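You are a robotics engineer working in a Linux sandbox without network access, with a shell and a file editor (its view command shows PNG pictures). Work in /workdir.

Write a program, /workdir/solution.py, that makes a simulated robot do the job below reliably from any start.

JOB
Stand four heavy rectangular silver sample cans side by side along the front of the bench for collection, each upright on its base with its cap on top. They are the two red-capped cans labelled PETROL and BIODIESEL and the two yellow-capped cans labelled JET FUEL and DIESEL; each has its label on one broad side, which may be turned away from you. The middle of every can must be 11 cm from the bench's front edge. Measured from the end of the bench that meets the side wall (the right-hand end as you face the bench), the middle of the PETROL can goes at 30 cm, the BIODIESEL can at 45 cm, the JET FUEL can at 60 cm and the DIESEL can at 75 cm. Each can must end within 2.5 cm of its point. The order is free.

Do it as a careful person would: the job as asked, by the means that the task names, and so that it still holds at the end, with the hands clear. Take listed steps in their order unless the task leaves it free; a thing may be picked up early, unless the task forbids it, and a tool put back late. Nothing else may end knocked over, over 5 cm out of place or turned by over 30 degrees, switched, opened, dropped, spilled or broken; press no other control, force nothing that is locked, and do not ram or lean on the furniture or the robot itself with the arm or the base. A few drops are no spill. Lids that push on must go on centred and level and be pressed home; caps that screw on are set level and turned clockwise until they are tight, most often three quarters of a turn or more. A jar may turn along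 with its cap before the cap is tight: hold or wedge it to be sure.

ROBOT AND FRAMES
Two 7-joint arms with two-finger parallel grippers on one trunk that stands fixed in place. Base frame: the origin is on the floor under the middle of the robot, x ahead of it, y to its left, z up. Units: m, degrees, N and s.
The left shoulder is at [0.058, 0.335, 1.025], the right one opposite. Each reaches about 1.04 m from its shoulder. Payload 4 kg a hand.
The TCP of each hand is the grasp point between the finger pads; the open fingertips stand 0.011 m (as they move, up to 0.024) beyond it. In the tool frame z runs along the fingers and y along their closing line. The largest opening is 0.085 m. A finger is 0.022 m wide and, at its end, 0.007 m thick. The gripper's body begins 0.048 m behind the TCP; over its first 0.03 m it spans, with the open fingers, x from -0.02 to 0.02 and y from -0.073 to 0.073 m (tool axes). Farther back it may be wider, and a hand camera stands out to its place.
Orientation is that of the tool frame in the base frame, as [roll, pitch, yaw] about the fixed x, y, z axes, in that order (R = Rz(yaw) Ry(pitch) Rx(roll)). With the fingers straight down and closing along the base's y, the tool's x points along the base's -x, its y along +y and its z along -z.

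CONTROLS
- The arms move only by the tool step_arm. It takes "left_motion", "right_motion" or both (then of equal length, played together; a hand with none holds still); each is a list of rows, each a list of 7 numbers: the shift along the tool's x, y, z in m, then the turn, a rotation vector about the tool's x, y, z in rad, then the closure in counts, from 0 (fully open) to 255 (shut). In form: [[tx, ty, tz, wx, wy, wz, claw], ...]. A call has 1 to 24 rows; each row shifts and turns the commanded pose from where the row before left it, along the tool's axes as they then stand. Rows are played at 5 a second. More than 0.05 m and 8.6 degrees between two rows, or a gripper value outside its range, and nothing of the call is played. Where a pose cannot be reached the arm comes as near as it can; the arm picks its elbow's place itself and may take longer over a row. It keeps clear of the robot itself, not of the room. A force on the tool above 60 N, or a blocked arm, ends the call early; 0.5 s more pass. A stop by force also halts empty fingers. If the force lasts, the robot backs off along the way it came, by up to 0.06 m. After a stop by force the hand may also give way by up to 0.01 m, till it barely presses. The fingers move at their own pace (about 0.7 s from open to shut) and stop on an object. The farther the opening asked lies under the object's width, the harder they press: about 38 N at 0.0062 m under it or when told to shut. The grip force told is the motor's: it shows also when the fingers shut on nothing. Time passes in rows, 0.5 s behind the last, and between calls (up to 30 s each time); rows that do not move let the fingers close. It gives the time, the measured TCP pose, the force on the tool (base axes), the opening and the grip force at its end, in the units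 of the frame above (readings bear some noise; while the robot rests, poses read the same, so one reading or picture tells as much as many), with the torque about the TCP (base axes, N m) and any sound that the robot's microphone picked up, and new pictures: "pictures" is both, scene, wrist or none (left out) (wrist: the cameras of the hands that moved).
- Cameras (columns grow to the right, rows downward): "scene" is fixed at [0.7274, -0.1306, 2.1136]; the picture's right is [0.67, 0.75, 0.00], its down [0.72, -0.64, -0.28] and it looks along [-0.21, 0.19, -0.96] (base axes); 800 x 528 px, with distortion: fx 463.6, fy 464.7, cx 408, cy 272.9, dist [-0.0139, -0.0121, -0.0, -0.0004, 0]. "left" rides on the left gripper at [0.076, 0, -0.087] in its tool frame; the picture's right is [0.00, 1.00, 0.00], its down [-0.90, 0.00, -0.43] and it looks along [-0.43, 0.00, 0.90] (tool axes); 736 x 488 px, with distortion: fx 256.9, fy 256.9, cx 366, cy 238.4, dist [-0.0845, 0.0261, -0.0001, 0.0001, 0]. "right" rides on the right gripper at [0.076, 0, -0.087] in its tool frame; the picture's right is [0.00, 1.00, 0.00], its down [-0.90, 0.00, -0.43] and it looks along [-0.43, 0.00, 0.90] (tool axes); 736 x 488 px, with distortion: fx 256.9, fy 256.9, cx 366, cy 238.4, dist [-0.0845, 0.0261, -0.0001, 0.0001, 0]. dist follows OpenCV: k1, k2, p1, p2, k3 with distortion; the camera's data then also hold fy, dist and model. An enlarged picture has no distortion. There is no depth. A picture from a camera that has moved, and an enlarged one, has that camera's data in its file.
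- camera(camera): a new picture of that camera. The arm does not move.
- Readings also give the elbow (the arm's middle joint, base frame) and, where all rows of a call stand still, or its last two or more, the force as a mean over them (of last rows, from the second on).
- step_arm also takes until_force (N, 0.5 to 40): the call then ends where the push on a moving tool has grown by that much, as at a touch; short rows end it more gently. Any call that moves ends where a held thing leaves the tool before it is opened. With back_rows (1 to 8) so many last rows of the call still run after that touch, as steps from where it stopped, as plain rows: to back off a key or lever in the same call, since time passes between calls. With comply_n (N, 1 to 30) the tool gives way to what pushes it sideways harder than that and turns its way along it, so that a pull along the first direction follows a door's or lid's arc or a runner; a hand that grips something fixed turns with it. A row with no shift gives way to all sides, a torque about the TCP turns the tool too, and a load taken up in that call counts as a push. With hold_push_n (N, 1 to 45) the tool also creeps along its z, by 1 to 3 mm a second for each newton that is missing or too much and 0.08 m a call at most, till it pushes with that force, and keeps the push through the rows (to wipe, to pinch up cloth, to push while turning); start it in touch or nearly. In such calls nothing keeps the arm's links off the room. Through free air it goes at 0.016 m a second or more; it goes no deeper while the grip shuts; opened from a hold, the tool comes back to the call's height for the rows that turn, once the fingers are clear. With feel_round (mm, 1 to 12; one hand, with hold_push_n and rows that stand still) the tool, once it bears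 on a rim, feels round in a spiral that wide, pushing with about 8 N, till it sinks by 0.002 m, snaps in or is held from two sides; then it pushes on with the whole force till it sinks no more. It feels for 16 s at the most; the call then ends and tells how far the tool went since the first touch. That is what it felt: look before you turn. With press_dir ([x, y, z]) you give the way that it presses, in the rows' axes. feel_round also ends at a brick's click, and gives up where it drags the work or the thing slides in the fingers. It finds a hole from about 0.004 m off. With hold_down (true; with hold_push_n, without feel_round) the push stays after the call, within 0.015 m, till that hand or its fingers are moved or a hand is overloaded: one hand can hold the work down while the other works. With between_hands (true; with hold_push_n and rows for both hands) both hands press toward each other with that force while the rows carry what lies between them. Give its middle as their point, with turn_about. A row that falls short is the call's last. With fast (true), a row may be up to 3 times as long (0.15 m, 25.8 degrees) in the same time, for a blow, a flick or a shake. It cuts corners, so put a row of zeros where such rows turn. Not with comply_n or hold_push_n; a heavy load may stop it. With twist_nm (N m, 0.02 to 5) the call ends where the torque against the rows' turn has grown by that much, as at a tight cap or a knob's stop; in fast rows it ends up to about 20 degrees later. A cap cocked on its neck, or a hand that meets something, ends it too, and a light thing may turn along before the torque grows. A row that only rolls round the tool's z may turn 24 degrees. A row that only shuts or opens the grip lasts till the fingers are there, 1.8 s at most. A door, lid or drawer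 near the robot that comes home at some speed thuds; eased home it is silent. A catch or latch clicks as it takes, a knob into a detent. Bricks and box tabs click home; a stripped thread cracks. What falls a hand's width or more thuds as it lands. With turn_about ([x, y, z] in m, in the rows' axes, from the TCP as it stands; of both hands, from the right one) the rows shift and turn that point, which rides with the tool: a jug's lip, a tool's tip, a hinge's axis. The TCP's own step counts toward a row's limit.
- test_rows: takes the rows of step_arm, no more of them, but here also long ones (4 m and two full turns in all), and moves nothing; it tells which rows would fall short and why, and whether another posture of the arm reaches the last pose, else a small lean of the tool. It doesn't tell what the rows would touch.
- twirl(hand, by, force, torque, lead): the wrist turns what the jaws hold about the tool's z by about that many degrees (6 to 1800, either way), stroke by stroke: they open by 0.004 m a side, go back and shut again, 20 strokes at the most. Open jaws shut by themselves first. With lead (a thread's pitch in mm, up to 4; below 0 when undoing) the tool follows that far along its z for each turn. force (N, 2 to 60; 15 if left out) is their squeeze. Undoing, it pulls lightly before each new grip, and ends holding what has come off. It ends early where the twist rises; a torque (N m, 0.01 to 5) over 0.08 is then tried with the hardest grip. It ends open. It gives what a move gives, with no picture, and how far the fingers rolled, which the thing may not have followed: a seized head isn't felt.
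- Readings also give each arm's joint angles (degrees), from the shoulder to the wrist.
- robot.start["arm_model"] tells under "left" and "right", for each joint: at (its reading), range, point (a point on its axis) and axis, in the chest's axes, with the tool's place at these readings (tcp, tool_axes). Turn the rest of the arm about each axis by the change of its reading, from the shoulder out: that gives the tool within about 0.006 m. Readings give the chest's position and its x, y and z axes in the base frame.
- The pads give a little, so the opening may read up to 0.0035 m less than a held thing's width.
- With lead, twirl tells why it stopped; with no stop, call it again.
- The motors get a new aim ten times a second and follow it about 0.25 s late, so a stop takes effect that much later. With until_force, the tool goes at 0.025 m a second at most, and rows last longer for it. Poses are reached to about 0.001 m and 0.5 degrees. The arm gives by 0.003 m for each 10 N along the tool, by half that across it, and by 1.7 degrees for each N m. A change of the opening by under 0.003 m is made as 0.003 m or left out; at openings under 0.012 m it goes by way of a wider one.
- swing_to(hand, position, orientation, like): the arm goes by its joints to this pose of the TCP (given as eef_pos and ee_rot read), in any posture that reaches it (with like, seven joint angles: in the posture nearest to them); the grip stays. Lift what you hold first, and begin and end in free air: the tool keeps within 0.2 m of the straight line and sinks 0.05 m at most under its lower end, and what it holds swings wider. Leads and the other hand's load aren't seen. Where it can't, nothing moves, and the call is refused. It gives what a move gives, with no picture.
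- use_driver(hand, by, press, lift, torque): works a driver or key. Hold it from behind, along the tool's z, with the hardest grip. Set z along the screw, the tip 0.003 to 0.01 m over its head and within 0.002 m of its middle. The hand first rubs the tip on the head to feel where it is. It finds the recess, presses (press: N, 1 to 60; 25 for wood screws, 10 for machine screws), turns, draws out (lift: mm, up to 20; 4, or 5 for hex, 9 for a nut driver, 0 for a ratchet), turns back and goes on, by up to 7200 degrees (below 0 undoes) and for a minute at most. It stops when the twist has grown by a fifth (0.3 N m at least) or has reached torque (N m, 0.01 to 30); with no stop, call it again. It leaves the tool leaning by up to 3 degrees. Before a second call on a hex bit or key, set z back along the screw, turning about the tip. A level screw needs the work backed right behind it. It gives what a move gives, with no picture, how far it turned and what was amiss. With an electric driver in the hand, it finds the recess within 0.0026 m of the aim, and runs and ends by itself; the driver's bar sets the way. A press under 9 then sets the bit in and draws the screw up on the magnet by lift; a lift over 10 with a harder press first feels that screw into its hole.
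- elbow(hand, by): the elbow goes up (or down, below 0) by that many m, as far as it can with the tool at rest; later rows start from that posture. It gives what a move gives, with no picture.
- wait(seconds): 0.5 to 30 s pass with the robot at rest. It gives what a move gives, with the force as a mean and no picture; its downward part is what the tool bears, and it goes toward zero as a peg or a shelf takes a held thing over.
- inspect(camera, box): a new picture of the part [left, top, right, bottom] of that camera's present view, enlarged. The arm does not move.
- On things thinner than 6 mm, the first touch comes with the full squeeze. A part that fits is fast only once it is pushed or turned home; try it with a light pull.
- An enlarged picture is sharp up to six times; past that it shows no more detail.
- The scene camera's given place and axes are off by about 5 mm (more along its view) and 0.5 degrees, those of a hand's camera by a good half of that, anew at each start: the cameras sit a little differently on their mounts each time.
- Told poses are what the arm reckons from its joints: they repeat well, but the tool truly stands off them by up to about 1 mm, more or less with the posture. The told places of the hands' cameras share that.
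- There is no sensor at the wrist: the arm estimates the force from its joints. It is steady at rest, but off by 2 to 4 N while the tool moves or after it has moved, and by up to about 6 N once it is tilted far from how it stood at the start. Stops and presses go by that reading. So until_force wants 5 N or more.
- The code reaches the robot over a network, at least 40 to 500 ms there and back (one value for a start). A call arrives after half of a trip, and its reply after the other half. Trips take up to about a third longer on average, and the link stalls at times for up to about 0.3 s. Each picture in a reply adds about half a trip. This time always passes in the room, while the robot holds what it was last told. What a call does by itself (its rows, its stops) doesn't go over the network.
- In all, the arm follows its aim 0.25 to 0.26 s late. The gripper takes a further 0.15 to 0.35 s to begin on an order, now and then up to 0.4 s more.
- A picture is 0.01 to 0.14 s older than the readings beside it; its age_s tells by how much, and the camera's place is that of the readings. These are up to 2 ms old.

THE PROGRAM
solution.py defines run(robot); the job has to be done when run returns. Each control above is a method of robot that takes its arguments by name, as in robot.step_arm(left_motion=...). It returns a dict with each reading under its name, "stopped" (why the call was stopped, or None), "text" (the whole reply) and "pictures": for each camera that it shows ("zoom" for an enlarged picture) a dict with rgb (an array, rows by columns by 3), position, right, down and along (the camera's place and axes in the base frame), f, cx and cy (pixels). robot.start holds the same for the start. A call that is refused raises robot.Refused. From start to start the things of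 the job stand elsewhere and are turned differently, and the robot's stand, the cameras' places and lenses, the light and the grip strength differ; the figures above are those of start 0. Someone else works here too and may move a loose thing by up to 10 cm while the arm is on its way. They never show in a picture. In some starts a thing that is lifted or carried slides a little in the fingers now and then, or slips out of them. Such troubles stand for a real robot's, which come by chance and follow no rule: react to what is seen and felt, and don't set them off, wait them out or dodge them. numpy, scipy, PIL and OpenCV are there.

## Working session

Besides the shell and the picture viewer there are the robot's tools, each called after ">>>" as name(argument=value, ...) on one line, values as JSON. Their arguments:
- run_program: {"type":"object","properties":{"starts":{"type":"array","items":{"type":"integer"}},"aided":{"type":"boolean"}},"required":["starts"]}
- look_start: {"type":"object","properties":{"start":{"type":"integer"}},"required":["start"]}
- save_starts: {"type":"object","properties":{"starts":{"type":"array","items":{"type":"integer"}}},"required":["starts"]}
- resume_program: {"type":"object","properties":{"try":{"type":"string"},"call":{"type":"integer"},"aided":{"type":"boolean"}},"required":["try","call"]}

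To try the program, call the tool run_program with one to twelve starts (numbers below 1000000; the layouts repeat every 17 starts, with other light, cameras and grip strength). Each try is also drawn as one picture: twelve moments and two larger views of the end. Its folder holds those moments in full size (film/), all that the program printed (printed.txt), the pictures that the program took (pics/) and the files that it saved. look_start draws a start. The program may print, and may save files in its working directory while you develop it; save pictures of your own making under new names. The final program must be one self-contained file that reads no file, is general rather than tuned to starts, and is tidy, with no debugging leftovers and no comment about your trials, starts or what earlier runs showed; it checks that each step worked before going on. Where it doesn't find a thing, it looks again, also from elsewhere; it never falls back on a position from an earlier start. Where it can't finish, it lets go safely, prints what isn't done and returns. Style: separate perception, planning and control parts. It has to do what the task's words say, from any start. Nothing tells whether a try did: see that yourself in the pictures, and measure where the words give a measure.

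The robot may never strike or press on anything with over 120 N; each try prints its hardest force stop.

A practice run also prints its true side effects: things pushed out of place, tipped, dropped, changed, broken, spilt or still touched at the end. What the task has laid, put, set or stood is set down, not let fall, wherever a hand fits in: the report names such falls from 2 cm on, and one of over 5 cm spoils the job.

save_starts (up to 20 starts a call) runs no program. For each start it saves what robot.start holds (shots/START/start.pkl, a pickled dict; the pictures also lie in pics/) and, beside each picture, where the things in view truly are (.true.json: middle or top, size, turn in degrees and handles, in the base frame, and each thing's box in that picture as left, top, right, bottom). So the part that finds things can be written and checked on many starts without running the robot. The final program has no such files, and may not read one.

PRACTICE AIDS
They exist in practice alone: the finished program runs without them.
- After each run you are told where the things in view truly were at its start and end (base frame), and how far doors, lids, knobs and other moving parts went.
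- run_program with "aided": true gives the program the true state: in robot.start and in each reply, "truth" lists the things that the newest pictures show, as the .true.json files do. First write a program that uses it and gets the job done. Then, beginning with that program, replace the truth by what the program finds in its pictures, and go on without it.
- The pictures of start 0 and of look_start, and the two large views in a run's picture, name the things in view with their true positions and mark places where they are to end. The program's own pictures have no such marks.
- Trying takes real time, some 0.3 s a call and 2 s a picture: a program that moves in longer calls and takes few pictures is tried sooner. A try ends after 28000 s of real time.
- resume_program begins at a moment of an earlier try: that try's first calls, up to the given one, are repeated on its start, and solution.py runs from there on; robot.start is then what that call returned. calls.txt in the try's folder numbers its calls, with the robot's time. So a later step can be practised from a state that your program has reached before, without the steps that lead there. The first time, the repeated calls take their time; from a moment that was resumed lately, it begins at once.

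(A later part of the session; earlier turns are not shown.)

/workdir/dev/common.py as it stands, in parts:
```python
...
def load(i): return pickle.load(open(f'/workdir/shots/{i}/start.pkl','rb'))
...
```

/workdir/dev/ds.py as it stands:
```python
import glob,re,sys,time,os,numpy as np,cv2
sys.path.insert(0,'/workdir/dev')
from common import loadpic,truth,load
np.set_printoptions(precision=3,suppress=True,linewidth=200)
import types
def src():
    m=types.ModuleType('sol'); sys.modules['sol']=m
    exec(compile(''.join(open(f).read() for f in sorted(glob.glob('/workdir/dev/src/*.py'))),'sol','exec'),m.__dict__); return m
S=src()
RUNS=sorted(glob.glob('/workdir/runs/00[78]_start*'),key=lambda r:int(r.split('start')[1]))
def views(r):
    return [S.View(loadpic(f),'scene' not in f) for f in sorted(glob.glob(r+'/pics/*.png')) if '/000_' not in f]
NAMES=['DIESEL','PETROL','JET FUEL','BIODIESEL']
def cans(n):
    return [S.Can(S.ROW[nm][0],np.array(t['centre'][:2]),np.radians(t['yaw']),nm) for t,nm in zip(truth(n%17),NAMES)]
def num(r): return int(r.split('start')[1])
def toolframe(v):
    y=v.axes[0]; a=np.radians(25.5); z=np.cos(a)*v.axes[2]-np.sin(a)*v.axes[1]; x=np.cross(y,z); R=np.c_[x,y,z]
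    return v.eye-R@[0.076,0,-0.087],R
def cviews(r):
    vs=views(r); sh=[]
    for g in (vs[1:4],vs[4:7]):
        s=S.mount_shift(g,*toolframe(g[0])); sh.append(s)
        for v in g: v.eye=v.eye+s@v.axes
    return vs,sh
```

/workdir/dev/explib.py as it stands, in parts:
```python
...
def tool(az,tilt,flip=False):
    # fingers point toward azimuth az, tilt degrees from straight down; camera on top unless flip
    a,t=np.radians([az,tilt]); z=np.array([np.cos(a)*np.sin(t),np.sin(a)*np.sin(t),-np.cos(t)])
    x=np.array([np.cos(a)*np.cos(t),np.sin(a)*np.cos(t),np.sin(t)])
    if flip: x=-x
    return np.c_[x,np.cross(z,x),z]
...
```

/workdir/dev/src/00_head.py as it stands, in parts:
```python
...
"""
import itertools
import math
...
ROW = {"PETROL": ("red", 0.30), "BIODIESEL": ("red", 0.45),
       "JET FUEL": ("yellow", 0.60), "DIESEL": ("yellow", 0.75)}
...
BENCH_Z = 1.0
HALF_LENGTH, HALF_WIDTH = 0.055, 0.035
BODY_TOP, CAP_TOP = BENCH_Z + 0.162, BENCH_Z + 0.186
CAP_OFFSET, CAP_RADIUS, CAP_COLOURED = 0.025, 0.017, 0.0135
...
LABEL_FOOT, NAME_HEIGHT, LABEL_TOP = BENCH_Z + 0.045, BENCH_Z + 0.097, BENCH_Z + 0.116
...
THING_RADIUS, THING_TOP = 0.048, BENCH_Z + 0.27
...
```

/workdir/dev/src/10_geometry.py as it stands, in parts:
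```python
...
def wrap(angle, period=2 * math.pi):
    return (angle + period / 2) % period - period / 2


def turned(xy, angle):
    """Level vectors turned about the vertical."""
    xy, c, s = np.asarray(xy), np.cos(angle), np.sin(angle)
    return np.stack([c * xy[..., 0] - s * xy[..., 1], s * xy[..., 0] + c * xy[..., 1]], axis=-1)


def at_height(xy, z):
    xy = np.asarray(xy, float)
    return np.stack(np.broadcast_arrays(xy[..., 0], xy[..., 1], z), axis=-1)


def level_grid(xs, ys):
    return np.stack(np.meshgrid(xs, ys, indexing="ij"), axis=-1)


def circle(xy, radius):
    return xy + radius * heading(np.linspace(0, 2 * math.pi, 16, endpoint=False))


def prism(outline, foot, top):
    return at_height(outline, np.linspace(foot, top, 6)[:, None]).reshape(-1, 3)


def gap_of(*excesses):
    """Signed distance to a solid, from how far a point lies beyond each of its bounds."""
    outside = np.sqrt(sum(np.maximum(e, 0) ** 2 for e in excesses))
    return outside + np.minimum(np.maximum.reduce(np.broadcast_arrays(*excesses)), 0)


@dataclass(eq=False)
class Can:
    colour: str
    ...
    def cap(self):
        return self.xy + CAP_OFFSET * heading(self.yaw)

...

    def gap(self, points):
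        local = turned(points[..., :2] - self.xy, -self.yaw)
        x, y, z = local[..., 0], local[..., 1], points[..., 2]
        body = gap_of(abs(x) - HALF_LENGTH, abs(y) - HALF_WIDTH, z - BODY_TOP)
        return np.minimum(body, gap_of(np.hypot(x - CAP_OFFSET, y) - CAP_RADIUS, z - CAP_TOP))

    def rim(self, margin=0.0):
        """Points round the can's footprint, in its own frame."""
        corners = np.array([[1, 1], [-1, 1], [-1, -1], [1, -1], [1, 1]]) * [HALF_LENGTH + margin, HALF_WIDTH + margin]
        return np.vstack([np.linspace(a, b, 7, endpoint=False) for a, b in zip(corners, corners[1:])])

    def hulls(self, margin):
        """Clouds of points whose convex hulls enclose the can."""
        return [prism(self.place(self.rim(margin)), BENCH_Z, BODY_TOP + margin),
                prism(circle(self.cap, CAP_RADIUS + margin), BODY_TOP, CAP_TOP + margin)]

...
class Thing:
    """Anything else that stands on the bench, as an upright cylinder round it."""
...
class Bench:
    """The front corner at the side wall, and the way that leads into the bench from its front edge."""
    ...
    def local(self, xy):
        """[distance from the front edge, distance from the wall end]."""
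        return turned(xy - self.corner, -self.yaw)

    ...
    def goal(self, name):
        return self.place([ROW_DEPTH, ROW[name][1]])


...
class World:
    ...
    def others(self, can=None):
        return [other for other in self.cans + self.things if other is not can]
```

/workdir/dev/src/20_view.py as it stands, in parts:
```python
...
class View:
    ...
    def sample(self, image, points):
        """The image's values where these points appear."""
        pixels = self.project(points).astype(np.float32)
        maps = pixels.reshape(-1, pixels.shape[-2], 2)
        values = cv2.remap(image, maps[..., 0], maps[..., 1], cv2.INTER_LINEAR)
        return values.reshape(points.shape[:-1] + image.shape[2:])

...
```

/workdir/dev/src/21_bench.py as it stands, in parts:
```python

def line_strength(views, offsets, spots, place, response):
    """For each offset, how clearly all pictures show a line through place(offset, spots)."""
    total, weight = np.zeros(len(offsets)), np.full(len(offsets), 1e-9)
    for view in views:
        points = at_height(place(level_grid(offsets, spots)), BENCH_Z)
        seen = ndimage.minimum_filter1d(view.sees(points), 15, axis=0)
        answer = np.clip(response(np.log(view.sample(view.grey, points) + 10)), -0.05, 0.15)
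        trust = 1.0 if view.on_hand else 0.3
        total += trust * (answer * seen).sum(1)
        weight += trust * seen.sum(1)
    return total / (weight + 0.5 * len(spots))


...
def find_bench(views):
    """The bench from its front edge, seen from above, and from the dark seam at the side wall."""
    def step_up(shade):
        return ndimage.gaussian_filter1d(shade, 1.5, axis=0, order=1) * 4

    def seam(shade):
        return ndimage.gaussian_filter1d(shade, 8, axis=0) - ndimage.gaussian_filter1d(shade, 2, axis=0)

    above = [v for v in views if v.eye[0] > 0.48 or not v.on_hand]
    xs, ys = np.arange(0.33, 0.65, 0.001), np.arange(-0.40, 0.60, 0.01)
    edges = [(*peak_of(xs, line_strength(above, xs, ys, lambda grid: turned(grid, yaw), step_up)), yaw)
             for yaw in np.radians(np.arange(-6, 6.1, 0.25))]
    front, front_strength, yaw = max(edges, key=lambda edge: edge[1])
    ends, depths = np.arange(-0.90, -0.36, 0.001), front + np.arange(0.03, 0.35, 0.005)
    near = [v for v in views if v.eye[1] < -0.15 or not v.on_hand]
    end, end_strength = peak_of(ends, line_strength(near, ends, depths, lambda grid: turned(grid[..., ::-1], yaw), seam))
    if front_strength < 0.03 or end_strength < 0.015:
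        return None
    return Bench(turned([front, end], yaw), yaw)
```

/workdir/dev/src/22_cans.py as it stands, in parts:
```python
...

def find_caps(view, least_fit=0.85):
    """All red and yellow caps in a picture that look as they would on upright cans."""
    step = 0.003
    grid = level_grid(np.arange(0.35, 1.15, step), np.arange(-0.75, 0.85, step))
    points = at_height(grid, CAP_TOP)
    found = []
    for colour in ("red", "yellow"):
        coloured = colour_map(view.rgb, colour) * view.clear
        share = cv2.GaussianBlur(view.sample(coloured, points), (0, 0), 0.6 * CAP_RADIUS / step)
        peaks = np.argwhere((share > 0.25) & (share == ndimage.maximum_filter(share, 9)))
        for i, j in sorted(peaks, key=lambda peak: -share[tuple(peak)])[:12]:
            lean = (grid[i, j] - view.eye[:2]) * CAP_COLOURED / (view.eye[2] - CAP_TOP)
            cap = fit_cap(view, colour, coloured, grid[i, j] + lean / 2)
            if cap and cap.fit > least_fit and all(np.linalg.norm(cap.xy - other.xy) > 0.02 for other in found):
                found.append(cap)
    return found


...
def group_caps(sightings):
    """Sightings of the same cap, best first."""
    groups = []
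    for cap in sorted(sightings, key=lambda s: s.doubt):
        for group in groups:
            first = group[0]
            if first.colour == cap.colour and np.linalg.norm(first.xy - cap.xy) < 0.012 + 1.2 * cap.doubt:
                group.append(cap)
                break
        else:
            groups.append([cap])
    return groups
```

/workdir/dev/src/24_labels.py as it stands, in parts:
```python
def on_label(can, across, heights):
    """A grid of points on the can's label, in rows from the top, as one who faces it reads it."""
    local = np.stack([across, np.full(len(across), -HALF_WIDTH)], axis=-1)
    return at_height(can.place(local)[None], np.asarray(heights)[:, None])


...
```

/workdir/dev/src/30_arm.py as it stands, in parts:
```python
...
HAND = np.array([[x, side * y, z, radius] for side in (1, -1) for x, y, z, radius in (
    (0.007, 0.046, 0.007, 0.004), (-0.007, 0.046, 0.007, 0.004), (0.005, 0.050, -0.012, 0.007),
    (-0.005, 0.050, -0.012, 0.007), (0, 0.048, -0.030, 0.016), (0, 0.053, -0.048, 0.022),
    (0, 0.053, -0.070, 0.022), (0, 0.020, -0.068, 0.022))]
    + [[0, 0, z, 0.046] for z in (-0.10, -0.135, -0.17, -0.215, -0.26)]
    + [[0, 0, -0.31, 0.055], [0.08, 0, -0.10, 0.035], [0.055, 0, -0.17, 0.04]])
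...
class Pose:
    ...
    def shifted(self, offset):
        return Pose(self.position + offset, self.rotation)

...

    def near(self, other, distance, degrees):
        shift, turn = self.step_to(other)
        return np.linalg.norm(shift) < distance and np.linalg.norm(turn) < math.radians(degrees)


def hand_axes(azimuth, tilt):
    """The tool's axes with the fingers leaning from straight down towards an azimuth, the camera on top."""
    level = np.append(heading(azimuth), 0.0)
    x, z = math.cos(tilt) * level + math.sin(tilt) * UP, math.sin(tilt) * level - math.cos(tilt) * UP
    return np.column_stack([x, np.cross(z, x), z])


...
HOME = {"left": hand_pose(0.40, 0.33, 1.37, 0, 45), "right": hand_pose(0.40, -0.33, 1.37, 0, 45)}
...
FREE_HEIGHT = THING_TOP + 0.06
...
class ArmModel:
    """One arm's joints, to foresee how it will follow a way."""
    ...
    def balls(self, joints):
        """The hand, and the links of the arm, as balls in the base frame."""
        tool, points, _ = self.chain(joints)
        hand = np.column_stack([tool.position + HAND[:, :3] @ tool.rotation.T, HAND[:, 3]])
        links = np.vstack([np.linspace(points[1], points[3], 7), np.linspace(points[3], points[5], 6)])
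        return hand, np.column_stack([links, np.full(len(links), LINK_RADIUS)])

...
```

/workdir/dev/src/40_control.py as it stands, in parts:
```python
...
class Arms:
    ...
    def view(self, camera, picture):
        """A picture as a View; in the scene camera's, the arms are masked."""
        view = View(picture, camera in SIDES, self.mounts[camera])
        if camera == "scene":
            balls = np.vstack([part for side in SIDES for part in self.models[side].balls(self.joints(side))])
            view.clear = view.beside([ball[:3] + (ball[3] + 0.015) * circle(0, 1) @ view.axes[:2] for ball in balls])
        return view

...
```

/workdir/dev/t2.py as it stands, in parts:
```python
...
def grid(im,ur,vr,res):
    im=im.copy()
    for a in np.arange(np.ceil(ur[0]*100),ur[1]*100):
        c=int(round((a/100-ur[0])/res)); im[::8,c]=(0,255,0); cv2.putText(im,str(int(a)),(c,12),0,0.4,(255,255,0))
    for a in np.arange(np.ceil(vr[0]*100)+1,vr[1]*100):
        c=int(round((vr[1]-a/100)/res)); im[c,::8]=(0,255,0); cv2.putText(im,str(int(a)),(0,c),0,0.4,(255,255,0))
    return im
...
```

>>> run_program(starts=[1,4], aided=true)

```text
start 1: the program ran to its end; ended at 42 s after 25 calls; force stops 0; side effects: none; picture: runs/009_start1/film.png
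truly, at the start (base frame, m): sample can middle [0.673, 0.307, 1.092], turned -70.0 degrees; sample can middle [0.704, -0.166, 1.092], turned -175.0 degrees; sample can middle [0.663, -0.002, 1.092], turned -120.0 degrees; sample can middle [0.787, 0.025, 1.092], turned -92.0 degrees
truly, at the end (base frame, m): sample can middle [0.673, 0.307, 1.092], turned -70.0 degrees; sample can middle [0.704, -0.166, 1.092], turned -175.0 degrees; sample can middle [0.663, -0.002, 1.092], turned -120.0 degrees; sample can middle [0.787, 0.025, 1.092], turned -92.0 degrees
4 3 15

start 4: the program ran to its end; ended at 46 s after 23 calls; force stops 0; side effects: none; picture: runs/009_start4/film.png
truly, at the start (base frame, m): sample can middle [0.557, 0.322, 1.092], turned -70.0 degrees; sample can middle [0.554, -0.218, 1.092], turned -175.0 degrees; sample can middle [0.577, -0.033, 1.092], turned -120.0 degrees; sample can middle [0.711, -0.052, 1.092], turned -92.0 degrees; measuring cylinder middle [0.703, -0.271, 1.12], turned -82.0 degrees
truly, at the end (base frame, m): sample can middle [0.557, 0.322, 1.092], turned -70.0 degrees; sample can middle [0.554, -0.218, 1.092], turned -175.0 degrees; sample can middle [0.577, -0.033, 1.092], turned -120.0 degrees; sample can middle [0.711, -0.052, 1.092], turned -92.0 degrees; measuring cylinder middle [0.703, -0.271, 1.12], turned -82.0 degrees
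4 3 13
```

```bash
cd /workdir/dev; cat ../runs/009_start1/log.txt; cat ../runs/009_start1/calls.txt | head -30; cat > t13.py <<'EOF'
from ds import *
import pickle
ims=[]
for r in sys.argv[1:]:
    for z in pickle.load(open(r+'/rec.pkl','rb'))['zooms']:
        im=z['flat'][...,::-1].copy(); im=cv2.resize(im,(280,222)); cv2.putText(im,'%s %d %.2f'%(z['side'],z['k'],z['q']),(3,15),0,.5,(255,0,0)); ims.append(im)
while len(ims)%7: ims.append(ims[0]*0)
cv2.imwrite('o.png',np.vstack([np.hstack(ims[k:k+7]) for k in range(0,len(ims),7)]))
EOF
python3 t13.py ../runs/009_start*
```

```text
home 15.4
0 18.0 [array([  5.,   8.,  -8.,  49.,   7.,  95., -10.]), array([  4.,   8.,  -9.,  49.,   7.,  96., -10.])]
1 21.2 [array([-27.,  -0.,  27.,  65., -45.,  87.,  54.]), array([ 38.,   8., -27.,  56.,  41.,  78., -43.])]
2 24.8 [array([-23., -11., -44.,  70.,  -1.,  66.,  -9.]), array([ 18., -16.,   8.,  77.,  10.,  67.,  -9.])]
World(bench=Bench(corner=array([ 0.49714348, -0.54220766]), yaw=np.float64(-0.004363323129985824)), cans=[Can(colour='yellow', xy=array([0.67187618, 0.30654432]), yaw=np.float64(-1.2190565163281744), name=None), Can(colour='red', xy=array([ 0.70330708, -0.1654861 ]), yaw=np.float64(-3.0598231573282977), name=None), Can(colour='yellow', xy=array([ 0.66267805, -0.00203994]), yaw=np.float64(-2.096152837072589), name=None), Can(colour='red', xy=array([0.78588821, 0.02489189]), yaw=np.float64(-1.5984412600096123), name=None)], things=[Thing(xy=array([0.91603266, 0.30568689])), Thing(xy=array([0.91166467, 0.56616495])), Thing(xy=array([ 0.82505041, -0.22458979]))])
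swing 42.0 42.0 [array([ -1., -20.,  -0.,  78.,  -1.,  77.,   1.]), array([ -3., -20.,  -1.,  78.,  -2.,  77.,   2.])]
1 7.5 s swing_to
2 15.4 s swing_to
3 15.6 s camera
4 18.0 s step_arm
5 21.2 s step_arm
6 24.8 s step_arm
7 30.5 s step_arm
8 30.6 s inspect
9 30.8 s inspect
10 31.0 s inspect
11 34.7 s step_arm
12 34.8 s inspect
13 35.0 s inspect
14 35.3 s inspect
15 35.5 s inspect
16 35.7 s inspect
17 35.9 s inspect
18 39.0 s step_arm
19 39.1 s inspect
20 39.3 s inspect
21 39.5 s inspect
22 39.7 s inspect
23 42.0 s step_arm
24 42.1 s inspect
25 42.3 s inspect
```

View /workdir/dev/o.png

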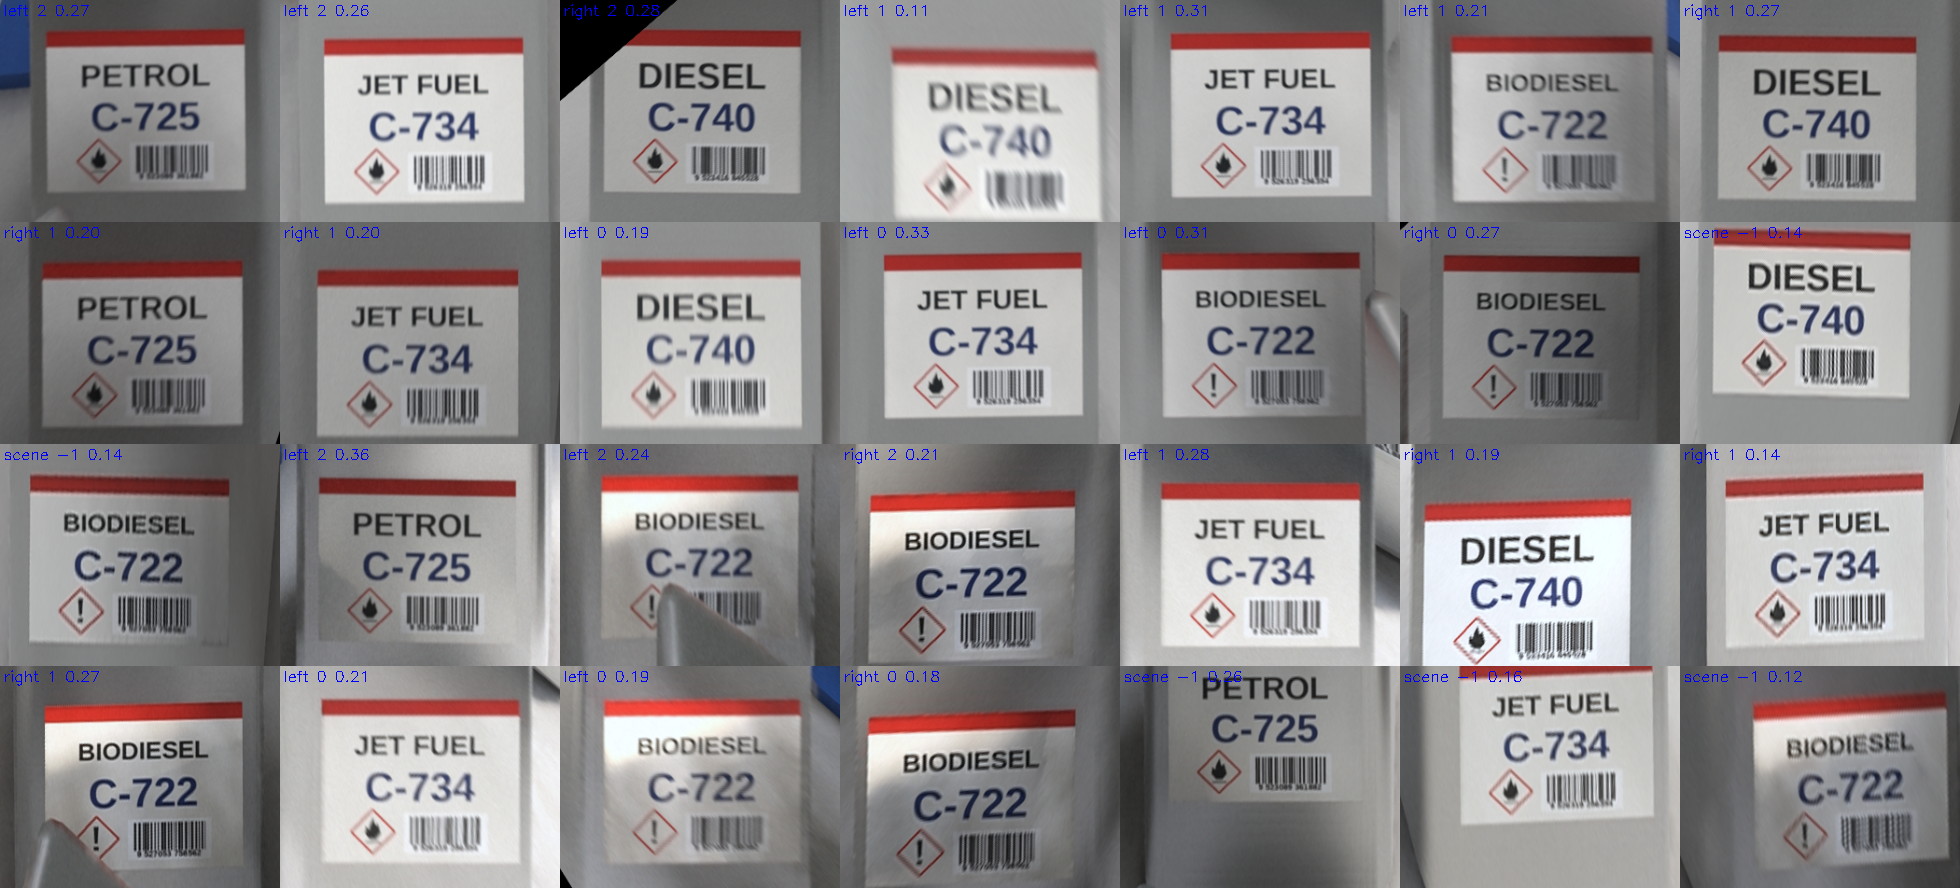

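```bash
cd /workdir/dev; cat >> src/24_labels.py <<'EOF'


def word_picture(word):
    """The word in plain bold capitals, cropped to its ink."""
    sheet = np.zeros((120, 800), np.uint8)
    cv2.putText(sheet, word, (20, 90), cv2.FONT_HERSHEY_SIMPLEX, 3.0, 255, 12, cv2.LINE_AA)
    left, top, width, height = cv2.boundingRect(sheet)
    return sheet[top:top + height, left:left + width].astype(np.float32) / 255


def word_match(grey, word, pixel):
    """How well a word fits anywhere in a flat picture of a label, from -1 to 1."""
    paper = cv2.morphologyEx(grey, cv2.MORPH_CLOSE, np.ones((round(0.004 / pixel),) * 2, np.uint8))
    ink = cv2.GaussianBlur(1 - (grey + 1) / (paper + 1), (0, 0), 0.0005 / pixel)
    letters, middle, best = word_picture(word), (ink.shape[1] / 2, ink.shape[0] / 2), -1.0
    level = [cv2.warpAffine(ink, cv2.getRotationMatrix2D(middle, degrees, 1), ink.shape[::-1]) for degrees in (-3, 0, 3)]
    for width, height in itertools.product(np.arange(0.052, 0.0601, 0.001), np.arange(0.007, 0.0111, 0.001)):
        model = cv2.resize(letters, (round(width / pixel), round(height / pixel)), interpolation=cv2.INTER_AREA)
        model = cv2.GaussianBlur(np.pad(model, round(0.0015 / pixel)), (0, 0), 0.0005 / pixel)
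        best = max(best, *(cv2.matchTemplate(picture, model, cv2.TM_CCOEFF_NORMED).max() for picture in level))
    return float(best)


def read_name(view, can):
    """The name on the can's label in an enlarged view; None unless one name fits well and far the best."""
    pixel = 0.0004
    points = on_label(can, np.arange(-0.055, 0.055, pixel), NAME_HEIGHT - np.arange(-0.03, 0.03, pixel))
    grey = view.sample(view.grey, points)
    (second, _), (best, name) = sorted((word_match(grey, name, pixel), name) for name in ROW)[-2:]
    return name if best > 0.68 and best > second + 0.08 and ROW[name][0] == can.colour else None
EOF
cat > t14.py <<'EOF'
from ds import *
import pickle
for r in sys.argv[1:]:
    cs=cans(num(r))
    for z in pickle.load(open(r+'/rec.pkl','rb'))['zooms']:
        c=min(cs,key=lambda c:np.linalg.norm(c.xy-z['xy'])); t0=time.time()
        g=z['flat'].astype(np.float32).mean(2)[20:170,12:-12]
        sc={n:S.word_match(g,n,0.0004) for n in S.ROW}; good=sc.pop(c.name)
        print(c.name,z['side'],'%.2f good %.2f other %.2f'%(z['q'],good,max(sc.values())),max(sc,key=sc.get),'%.2f'%(time.time()-t0))
EOF
python3 t14.py ../runs/009_start*
```

```text
PETROL left 0.27 good 0.92 other 0.51 JET FUEL 0.80
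JET FUEL left 0.26 good 0.80 other 0.55 PETROL 0.79
DIESEL right 0.28 good 0.94 other 0.54 PETROL 0.79
DIESEL left 0.11 good 0.85 other 0.53 BIODIESEL 0.78
JET FUEL left 0.31 good 0.82 other 0.55 PETROL 0.78
BIODIESEL left 0.21 good 0.95 other 0.60 JET FUEL 0.78
DIESEL right 0.27 good 0.95 other 0.55 PETROL 0.78
PETROL right 0.20 good 0.93 other 0.51 JET FUEL 0.78
JET FUEL right 0.20 good 0.80 other 0.54 PETROL 0.71
DIESEL left 0.19 good 0.92 other 0.54 PETROL 0.71
JET FUEL left 0.33 good 0.81 other 0.54 PETROL 0.67
BIODIESEL left 0.31 good 0.95 other 0.61 JET FUEL 0.70
BIODIESEL right 0.27 good 0.94 other 0.59 JET FUEL 0.66
DIESEL scene 0.14 good 0.91 other 0.53 PETROL 0.65
BIODIESEL scene 0.14 good 0.90 other 0.57 JET FUEL 0.68
PETROL left 0.36 good 0.92 other 0.52 JET FUEL 0.67
BIODIESEL left 0.24 good 0.94 other 0.60 JET FUEL 0.71
BIODIESEL right 0.21 good 0.89 other 0.57 JET FUEL 0.84
JET FUEL left 0.28 good 0.83 other 0.55 PETROL 0.84
DIESEL right 0.19 good 0.89 other 0.51 PETROL 0.84
JET FUEL right 0.14 good 0.82 other 0.53 PETROL 0.71
BIODIESEL right 0.27 good 0.89 other 0.57 JET FUEL 0.67
JET FUEL left 0.21 good 0.82 other 0.55 PETROL 0.68
BIODIESEL left 0.19 good 0.92 other 0.58 DIESEL 0.78
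BIODIESEL right 0.18 good 0.90 other 0.59 JET FUEL 0.89
PETROL scene 0.26 good 0.39 other 0.46 JET FUEL 0.84
JET FUEL scene 0.16 good 0.81 other 0.54 PETROL 0.70
BIODIESEL scene 0.12 good 0.89 other 0.54 DIESEL 0.84
```

```bash
cd /workdir/dev; python3 - <<'EOF'
p='src/10_geometry.py'; s=open(p).read()
a=s.index('    def gap(self, points):\n        local = turned'); b=s.index('    def rim(self')
s=s[:a]+'''    def outlines(self, xy):
        """The height of each upright part, with the level distance to it."""
        x, y = np.moveaxis(turned(xy - self.xy, -self.yaw), -1, 0)
        return [(BODY_TOP, gap_of(abs(x) - HALF_LENGTH, abs(y) - HALF_WIDTH)),
                (CAP_TOP, np.hypot(x - CAP_OFFSET, y) - CAP_RADIUS)]

'''+s[b:]
s=s.replace('''    def rim(self, margin=0.0):
        """Points round the can's footprint, in its own frame."""
        corners = np.array([[1, 1], [-1, 1], [-1, -1], [1, -1], [1, 1]]) * [HALF_LENGTH + margin, HALF_WIDTH + margin]
        return np.vstack([np.linspace(a, b, 7, endpoint=False) for a, b in zip(corners, corners[1:])])

''','')
s=s.replace("self.place(self.rim(margin))","self.place(footprint(margin))")
s=s.replace('''def prism(outline''','''def footprint(margin):
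    """Points round a can's base, in its own frame."""
    corners = np.array([[1, 1], [-1, 1], [-1, -1], [1, -1], [1, 1]]) * [HALF_LENGTH + margin, HALF_WIDTH + margin]
    return np.vstack([np.linspace(a, b, 7, endpoint=False) for a, b in zip(corners, corners[1:])])


def prism(outline''')
s=s.replace('''    def gap(self, points):
        return gap_of(np.linalg.norm(points[..., :2] - self.xy, axis=-1) - THING_RADIUS, points[..., 2] - THING_TOP)
''','''    def outlines(self, xy):
        return [(THING_TOP, np.linalg.norm(xy - self.xy, axis=-1) - THING_RADIUS)]
''')
s+='''
    def outlines(self, xy, can):
        """By height, the level distance to the nearest thing of that height: the wall and all but one can."""
        nearest = {math.inf: self.bench.local(xy)[..., 1]}
        for other in self.others(can):
            for top, gap in other.outlines(xy):
                nearest[top] = np.minimum(nearest.get(top, math.inf), gap)
        return nearest

    def room(self, balls, can):
        """The least gap between balls [x, y, z, radius] and the wall or anything but this can."""
        return float((gap_at(self.outlines(balls[:, :2], can), balls[:, 2]) - balls[:, 3]).min())
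'''
s=s.replace('''@dataclass(eq=False)
class Can:''','''def gap_at(outlines, z):
    """The distance at a height to upright solids, given by their tops and their level distances."""
    return np.minimum.reduce([gap_of(gap, z - top) for top, gap in outlines.items()])


@dataclass(eq=False)
class Can:''')
open(p,'w').write(s)
p='src/23_things.py'; s=open(p).read()
s=s.replace("footprint","shadow")
open(p,'w').write(s)
p='src/21_bench.py'; s=open(p).read()
s=s.replace("return Bench(turned([front, end], yaw), yaw)","return Bench(turned([front, end - SEAM_SHADOW], yaw), yaw)")
s=s.replace('''

def line_strength''','''

SEAM_SHADOW = 0.005


def line_strength''',1)
open(p,'w').write(s)
p='src/22_cans.py'; s=open(p).read()
s=s.replace("0.012 + 1.2 * cap.doubt","0.008 + 0.9 * cap.doubt")
s=s.replace('''            if cap and cap.fit > least_fit and all(np.linalg.norm(cap.xy - other.xy) > 0.02 for other in found):
                found.append(cap)
    return found''','''            if cap and cap.fit > 0.85 and all(np.linalg.norm(cap.xy - other.xy) > 0.02 for other in found):
                found.append(cap)
    return [cap for cap in found if cap.doubt < 0.016]''').replace("def find_caps(view, least_fit=0.85):","def find_caps(view):")
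open(p,'w').write(s)
p='src/30_arm.py'; s=open(p).read()
s=s.replace('''        hand = np.column_stack([tool.position + HAND[:, :3] @ tool.rotation.T, HAND[:, 3]])
''','').replace("        return hand, np.column_stack([links","        return tool.hand_balls(), np.column_stack([links")
s=s.replace('''    def near(self, other''','''    def hand_balls(self):
        return np.column_stack([self.position + HAND[:, :3] @ self.rotation.T, HAND[:, 3]])

    def near(self, other''')
open(p,'w').write(s)
EOF
cat > src/31_grips.py <<'EOF'


LIFT = 0.016
HOVER = 0.09


@dataclass(eq=False)
class Grip:
    """A way to hold a can: the TCP and the lean of the fingers in the can's frame, and what lies between the pads."""
    tcp: np.ndarray
    azimuth: float
    tilt: float
    width: float
    cost: float

    def pose(self, xy, yaw, lift=0.0):
        return Pose(at_height(xy + turned(self.tcp[:2], yaw), self.tcp[2] + lift), hand_axes(yaw + self.azimuth, self.tilt))

    def stand(self, pose):
        """The place and yaw of a can that is held with the hand at this pose."""
        yaw = math.atan2(pose.rotation[0, 1], -pose.rotation[1, 1]) - self.azimuth
        return pose.position[:2] - turned(self.tcp[:2], yaw), yaw

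    def hover(self, pose):
        """The pose from which the open hand comes down to this one."""
        azimuth = self.stand(pose)[1] + self.azimuth
        return pose.shifted(-HOVER * hand_axes(azimuth, min(self.tilt, math.radians(40)))[:, 2])

    def above(self, pose, shoulder):
        """A pose in free air, between that hover and the shoulder."""
        start, azimuth = self.hover(pose).position, self.stand(pose)[1] + self.azimuth
        back = (shoulder - start)[:2] / np.linalg.norm((shoulder - start)[:2])
        position = at_height(start[:2] + 0.8 * (FREE_HEIGHT - start[2]) * back, FREE_HEIGHT)
        return Pose(position, hand_axes(azimuth, max(self.tilt, math.radians(42))))


def body_grip(towards_cap, tilt):
    """The pads on the broad sides over the can's middle, as deep as its top and its cap let the palm come."""
    sin, cos, way = math.sin(tilt), math.cos(tilt), 1 if towards_cap else -1
    ahead = -0.008 * sin if towards_cap else -0.012
    cap_edge = way * CAP_OFFSET - CAP_RADIUS - ahead
    height = max(BODY_TOP - 0.036 * cos + 0.020 * sin, CAP_TOP - (0.044 + cap_edge * sin) / cos)
    return Grip(np.array([way * ahead, 0.0, height]), math.acos(way), tilt, 2 * HALF_WIDTH, 0.1 * tilt)


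def cap_grip(azimuth, skew, tilt):
    """The pads on the cap, just clear of the can's top. Closing along the can's length, they bear its lopsided weight."""
    tip, overlap = 0.022, 0.013
    centre = np.array([CAP_OFFSET, 0.0, BODY_TOP + 0.0015 + overlap * math.cos(tilt) + 0.011 * math.sin(tilt)])
    tcp = centre - (tip - overlap) * hand_axes(azimuth + skew, tilt)[:, 2]
    return Grip(tcp, azimuth + skew, tilt, 2 * CAP_RADIUS, 0.25 + skew ** 2)


GRIPS = ([body_grip(towards_cap, tilt) for towards_cap in (True, False) for tilt in np.radians([20, 30, 40, 50])]
         + [cap_grip(*np.radians(angles)) for angles in
            itertools.product((90, -90), (0, 15, -15, 30, -30), (35, 45, 55, 65))])
EOF
cat > src/32_plan.py <<'EOF'


CELL, TURN_STEP = 0.01, math.radians(10)
NEAR_ENOUGH = 0.014


def risk(gap):
    """How much a way counts for more than its length, at this gap to other things."""
    return np.exp((0.025 - gap) / 0.006)


def work_left(world, can, xy, yaw, tried):
    """How much there is still to do on account of a can, if it stands here; a move counts as 1."""
    depth = world.bench.local(xy)[..., 0]
    waiting = 1.0 + 2 * np.maximum(depth - 0.28, 0) + 10 * np.maximum(0.09 - depth, 0)
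    for place, angle in tried:
        waiting = waiting + 0.5 * np.exp(-((xy - place) ** 2).sum(-1) / 0.04 ** 2 - (wrap(yaw - angle) / 0.5) ** 2)
    settled = [other.name for other in world.cans if other is can or world.miss(other) < NEAR_ENOUGH]
    in_the_way = sum(np.clip((0.08 - Can(can.colour, xy, yaw).outlines(world.bench.goal(name))[0][1]) / 0.035, 0, 1)
                     for name in ROW if name not in settled)
    if can.name is None:
        label_turned_away = abs(wrap(yaw - world.bench.yaw + math.pi / 2))
        return waiting + 0.3 * in_the_way + 0.6 * label_turned_away
    miss = np.linalg.norm(xy - world.bench.goal(can.name), axis=-1)
    askew = 0.1 * math.sin(2 * (yaw - world.bench.yaw)) ** 2
    return np.where(miss < 0.011, 12 * np.maximum(miss - 0.007, 0) + askew, waiting + miss) + 0.6 * in_the_way


def standing_strain(arm, grip, xy, yaw):
    """How awkward it is to take or leave a can here."""
    held = grip.pose(np.zeros(2), yaw)
    return sum(arm.strain(at_height(xy, 0.0) + pose.position, pose.rotation[:, 2]) for pose in (held, grip.hover(held)))


def grip_cost(world, can, arm, grip):
    """What speaks against taking the can in this grip; infinite if it cannot be done."""
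    held = grip.pose(can.xy, can.yaw)
    gap = world.room(held.hand_balls(), can)
    if gap < 0.003:
        return math.inf
    return grip.cost + 0.02 * float(risk(gap)) + 0.1 * float(standing_strain(arm, grip, can.xy, can.yaw))


class Ways:
    """The cheapest ways along which one hand can carry a can just above the bench, to all places and yaws."""

    def __init__(self, world, can, arm, grip):
        self.world, self.can, self.arm, self.grip = world, can, arm, grip
        low, high = ((world.bench.place(corner) - can.xy) / CELL for corner in ([0.05, 0.06], [0.50, 1.25]))
        counts = [np.arange(-11, 12)] + [np.arange(min(int(a), 0), max(int(b), 0) + 1) for a, b in zip(low, high)]
        self.start = tuple(-count[0] for count in counts)
        self.yaws = can.yaw + TURN_STEP * counts[0]
        self.xs, self.ys = can.xy[0] + CELL * counts[1], can.xy[1] + CELL * counts[2]
        self.grid = level_grid(self.xs, self.ys)
        self.gaps = self.measure_gaps()
        self.costs, self.before = self.search()

    def measure_gaps(self):
        """The gap that the can and the hand leave to everything else, for each yaw and place."""
        fine, border = 0.0025, 0.34
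        origin = self.grid[0, 0] - border
        axes = [np.arange(first, last + border + fine, fine) for first, last in zip(origin, self.grid[-1, -1])]
        outlines = self.world.outlines(level_grid(*axes).astype(np.float32), self.can)
        body = np.column_stack([at_height(footprint(0.0), BENCH_Z), np.zeros(len(footprint(0.0)))])
        balls = np.vstack([body, self.grip.pose(np.zeros(2), 0.0).hand_balls()])
        gaps, stride = np.full((len(self.yaws), *self.grid.shape[:2]), np.inf), round(CELL / fine)
        for height in np.unique(balls[:, 2].round(3)):
            layer = gap_at(outlines, height)
            for ball in balls[balls[:, 2].round(3) == height]:
                for gap, (i, j) in zip(gaps, ((border + turned(ball[:2], self.yaws)) / fine).round().astype(int)):
                    np.minimum(gap, layer[i::stride, j::stride][:gap.shape[0], :gap.shape[1]] - ball[3], out=gap)
        return gaps

    def search(self):
        poses = [self.grip.pose(np.zeros(2), yaw, LIFT) for yaw in self.yaws]
        strain = np.array([self.arm.strain(at_height(self.grid, 0.0) + pose.position, pose.rotation[:, 2]) for pose in poses])
        strain[self.start] = min(strain[self.start], 1.0)
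        over_edge = 40 * np.maximum(0.09 - self.world.bench.local(self.grid)[..., 0], 0)
        weight = 1 + risk(self.gaps) + 3 * strain + over_edge
        weight[self.gaps < min(0.005, self.gaps[self.start] - 0.003)] = np.inf
        index, padded = np.argwhere(np.isfinite(weight)), np.pad(weight, 2, constant_values=np.inf)
        edges = []
        for step in ((1, 0, 0), (0, 1, 0), (0, 0, 1), (0, 1, 1), (0, 1, -1), (0, 2, 1), (0, 2, -1), (0, 1, 2), (0, 1, -2)):
            length = CELL * np.linalg.norm(step) * (weight[tuple(index.T)] + padded[tuple((index + step).T + 2)]) / 2
            free = np.isfinite(length)
            edges.append([length[free], *(np.ravel_multi_index(ends.T, weight.shape) for ends in (index[free], index[free] + step))])
        lengths, sources, targets = map(np.concatenate, zip(*edges))
        graph = sparse.csr_matrix((lengths, (sources, targets)), shape=(weight.size, weight.size))
        costs, before = csgraph.dijkstra(graph, directed=False, return_predecessors=True,
                                         indices=np.ravel_multi_index(self.start, weight.shape))
        return costs.reshape(weight.shape), before

    def best_move(self, tried):
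        """The move that leaves the least to do, for what it costs."""
        total = 0.25 * self.costs + 0.01 * risk(self.gaps) + np.array([
            work_left(self.world, self.can, self.grid, yaw, tried) + 0.1 * standing_strain(self.arm, self.grip, self.grid, yaw)
            for yaw in self.yaws])
        total[self.start] = np.inf
        nodes = [int(total.argmin())]
        if not np.isfinite(total.flat[nodes[0]]):
            return None
        while self.before[nodes[-1]] >= 0:
            nodes.append(self.before[nodes[-1]])
        k, i, j = np.unravel_index(nodes[::-1], total.shape)
        track = np.column_stack([self.xs[i], self.ys[j], self.yaws[k]])
        if self.can.name and np.linalg.norm(track[-1, :2] - self.world.bench.goal(self.can.name)) < 0.0072:
            track[-1, :2] = self.world.bench.goal(self.can.name)
        track[1:-1] = ndimage.gaussian_filter1d(track, 1.0, axis=0, mode="nearest")[1:-1]
        gain = float(work_left(self.world, self.can, self.can.xy, self.can.yaw, []) - total.flat[nodes[0]])
        return Move(self.can, self.arm, self.grip, track, float(self.gaps[k, i, j].min()), gain)


@dataclass
class Move:
    """One can, taken by one hand along a track of [x, y, yaw]."""
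    can: Can
    arm: ArmModel
    grip: Grip
    track: np.ndarray
    tightest: float
    gain: float

    def way_in(self):
        held = self.grip.pose(self.can.xy, self.can.yaw)
        return [self.grip.above(held, self.arm.shoulder), self.grip.hover(held), held]

    def way_along(self):
        return [self.grip.pose(stand[:2], stand[2], LIFT) for stand in self.track[1:]]

    def way_out(self, held):
        return [self.grip.hover(held), self.grip.above(held, self.arm.shoulder), HOME[self.arm.side]]

    def is_safe(self, world, other_arm):
        """Whether the whole arm can follow the move, clear of the things, the wall and the other arm."""
        end = self.grip.pose(self.track[-1, :2], self.track[-1, 2])
        postures = self.arm.postures([*self.way_in(), *self.way_along(), end, *self.way_out(end)])
        if postures is None:
            return False
        hand, links = (np.vstack(part) for part in zip(*map(self.arm.balls, postures)))
        own, other = np.vstack([hand, links]), np.vstack(other_arm.balls(other_arm.home))
        between = np.linalg.norm(own[:, None, :3] - other[:, :3], axis=-1) - own[:, 3:] - other[:, 3]
        return (world.room(hand, self.can) > min(0.012, self.tightest - 0.004)
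                and world.room(links, None) > 0.03 and between.min() > 0.035)


class Planner:
    """Chooses the next move, and remembers what has been tried."""

    def __init__(self, models):
        self.models = models
        self.tried = []
        self.failures = collections.Counter()

    def failed(self, move):
        self.failures[move.can.name, move.arm.side, move.grip] += 1

    def moves_of(self, world, can):
        """Safe moves of one can, from the most promising grips on, until one brings it to its point."""
        options = []
        for arm, grip in itertools.product(self.models.values(), GRIPS):
            cost = grip_cost(world, can, arm, grip) + 0.1 * self.failures[can.name, arm.side, grip] ** 2
            if np.isfinite(cost):
                target = world.bench.goal(can.name) if can.name else can.xy
                at_end = min(0.1 * standing_strain(arm, grip, target, can.yaw + turn) + 0.03 * abs(turn)
                             for turn in np.radians(np.arange(-90, 91, 15)))
                options.append((cost + min(at_end, 1.0), cost, arm, grip))
        tried = [(can.xy, can.yaw)] + [(xy, yaw) for colour, xy, yaw in self.tried if colour == can.colour]
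        moves = []
        for _, cost, arm, grip in sorted(options, key=lambda option: option[0])[:14]:
            move = Ways(world, can, arm, grip).best_move(tried)
            if move and move.is_safe(world, next(other for other in self.models.values() if other is not arm)):
                moves.append(replace(move, gain=move.gain - cost))
                if len(moves) >= (2 if move.gain > 0.6 else 4):
                    break
        return moves

    def next_move(self, world):
        moves = [move for can in world.cans if world.miss(can) >= NEAR_ENOUGH for move in self.moves_of(world, can)]
        best = max(moves, key=lambda move: move.gain, default=None)
        if best:
            self.tried.append((best.can.colour, best.can.xy, best.can.yaw))
        return best
EOF
sed -i 's/^import itertools/import collections\nimport itertools/; /^from PIL import/d' src/00_head.py
cat > sim.py <<'EOF'
from ds import *
CORNER={0:(.45,-.5),5:(.45,-.5),8:(.45,-.5),13:(.45,-.5),1:(.5,-.55),11:(.5,-.6),14:(.5,-.6),15:(.45,-.65)}
CYL={0:(.87,-.277),1:(.825,-.224),2:(.87,-.384),3:(.876,-.234),4:(.703,-.271),5:(.874,-.229),6:(.879,-.284),7:(.755,-.27),8:(.697,-.169),9:(.877,-.185),10:(.722,-.269),11:(.924,-.229),12:(.701,-.271),13:(.827,-.163),14:(.886,-.271),15:(.874,-.185),16:(.874,-.14)}
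def world(n):
    c=np.array(CORNER.get(n,(.45,-.6)))
    return S.World(S.Bench(c,0.0),cans(n),[S.Thing(np.array(CYL[n])),S.Thing(c+[.42,.85]),S.Thing(c+[.42,1.12])])
def desc(m):
    g=m.grip; return '%s %s %s az%.0f>%.0f t%.0f len%.2f tight%.3f gain%.2f'%(m.can.name,m.arm.side[0],'body' if g.width>.05 else 'cap(%d)'%round(np.degrees(S.wrap(g.azimuth-np.pi/2,np.pi))),np.degrees(S.wrap(m.track[0,2]+g.azimuth)),np.degrees(S.wrap(m.track[-1,2]+g.azimuth)),np.degrees(g.tilt),np.linalg.norm(np.diff(m.track[:,:2],axis=0),axis=1).sum(),m.tightest,m.gain)
def draw(w,m):
    im=np.full((260,560,3),255,np.uint8); P=lambda xy:np.c_[(0.75-np.atleast_2d(xy)[:,1])*400,(1.05-np.atleast_2d(xy)[:,0])*400].round().astype(np.int32)
    cv2.polylines(im,[P(w.bench.place(np.array([[.6,0],[0,0],[0,1.5]])))],False,(0,0,0))
    for t in w.things: cv2.circle(im,tuple(map(int,P(t.xy)[0])),19,(200,100,0),-1)
    if m:
        for s in m.track[::2]: cv2.polylines(im,[P(s[:2]+S.turned(S.footprint(0),s[2]))],True,(0,200,0))
        for k in (0,-1):
            for b in m.grip.pose(m.track[k,:2],m.track[k,2]).hand_balls(): cv2.circle(im,tuple(map(int,P(b[:2])[0])),int(b[3]*400),(180,180,180))
    for c in w.cans:
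        col=(0,0,255) if c.colour=='red' else (0,180,220); cv2.polylines(im,[P(c.place(S.footprint(0)))],True,col,2); cv2.circle(im,tuple(map(int,P(c.cap)[0])),6,col,-1)
    for n in S.ROW: cv2.drawMarker(im,tuple(map(int,P(w.bench.goal(n))[0])),(0,0,0),0,8)
    return im
def play(w,models,show=True,most=12):
    pl=S.Planner(models); ims=[]
    for k in range(most):
        if all(w.miss(c)<S.NEAR_ENOUGH for c in w.cans): return k,ims
        t0=time.time(); m=pl.next_move(w); ims.append(draw(w,m))
        if m is None: print('  STUCK'); return -1,ims
        m.can.xy,m.can.yaw=m.track[-1,:2].copy(),m.track[-1,2]
        if show: print('  ',desc(m),'miss %.3f'%w.miss(m.can),'%.1fs'%(time.time()-t0))
    return -2,ims
if __name__=='__main__':
    rows=[]
    for n in map(int,sys.argv[1:]):
        print(n); st=load(n); k,ims=play(world(n),{s:S.ArmModel(st,s) for s in S.SIDES})
        ims=(ims+[ims[0]*0]*5)[:5]; rows.append(np.hstack([cv2.resize(i,None,fx=.7,fy=.7,interpolation=cv2.INTER_AREA) for i in ims]))
    cv2.imwrite('o.png',np.vstack(rows))
EOF
timeout 500 python3 sim.py 0 4 11 8
```

```text
0
   JET FUEL r body az60>90 t40 len0.18 tight0.044 gain1.25 miss 0.000 8.4s
   BIODIESEL r cap(0) az-2>-2 t55 len0.26 tight0.046 gain1.12 miss 0.000 3.8s
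   PETROL r body az5>5 t30 len0.17 tight0.035 gain1.07 miss 0.000 2.4s
   DIESEL l cap(0) az20>0 t45 len0.17 tight0.029 gain0.86 miss 0.000 1.3s
4
   PETROL r body az5>5 t20 len0.09 tight0.039 gain1.62 miss 0.000 9.4s
   JET FUEL r body az60>90 t40 len0.04 tight0.043 gain1.37 miss 0.000 7.1s
   BIODIESEL r cap(0) az-2>-2 t45 len0.19 tight0.032 gain0.87 miss 0.000 4.6s
   DIESEL l cap(0) az20>0 t35 len0.17 tight0.027 gain0.87 miss 0.000 3.5s
11
   PETROL r body az5>5 t30 len0.17 tight0.048 gain1.07 miss 0.000 4.5s
   BIODIESEL l cap(-15) az-17>-17 t55 len0.37 tight0.021 gain1.03 miss 0.000 3.2s
   JET FUEL l cap(0) az-30>0 t45 len0.17 tight0.019 gain0.85 miss 0.000 2.7s
   DIESEL l cap(0) az20>0 t45 len0.18 tight0.025 gain0.86 miss 0.000 1.0s
8
   JET FUEL r body az60>90 t40 len0.08 tight0.039 gain1.44 miss 0.000 6.9s
   PETROL r body az5>5 t20 len0.05 tight0.029 gain0.99 miss 0.000 5.8s
   BIODIESEL l cap(0) az-2>-2 t45 len0.25 tight0.028 gain0.89 miss 0.000 4.6s
   DIESEL l cap(0) az20>0 t35 len0.07 tight0.031 gain0.81 miss 0.000 3.2s
```

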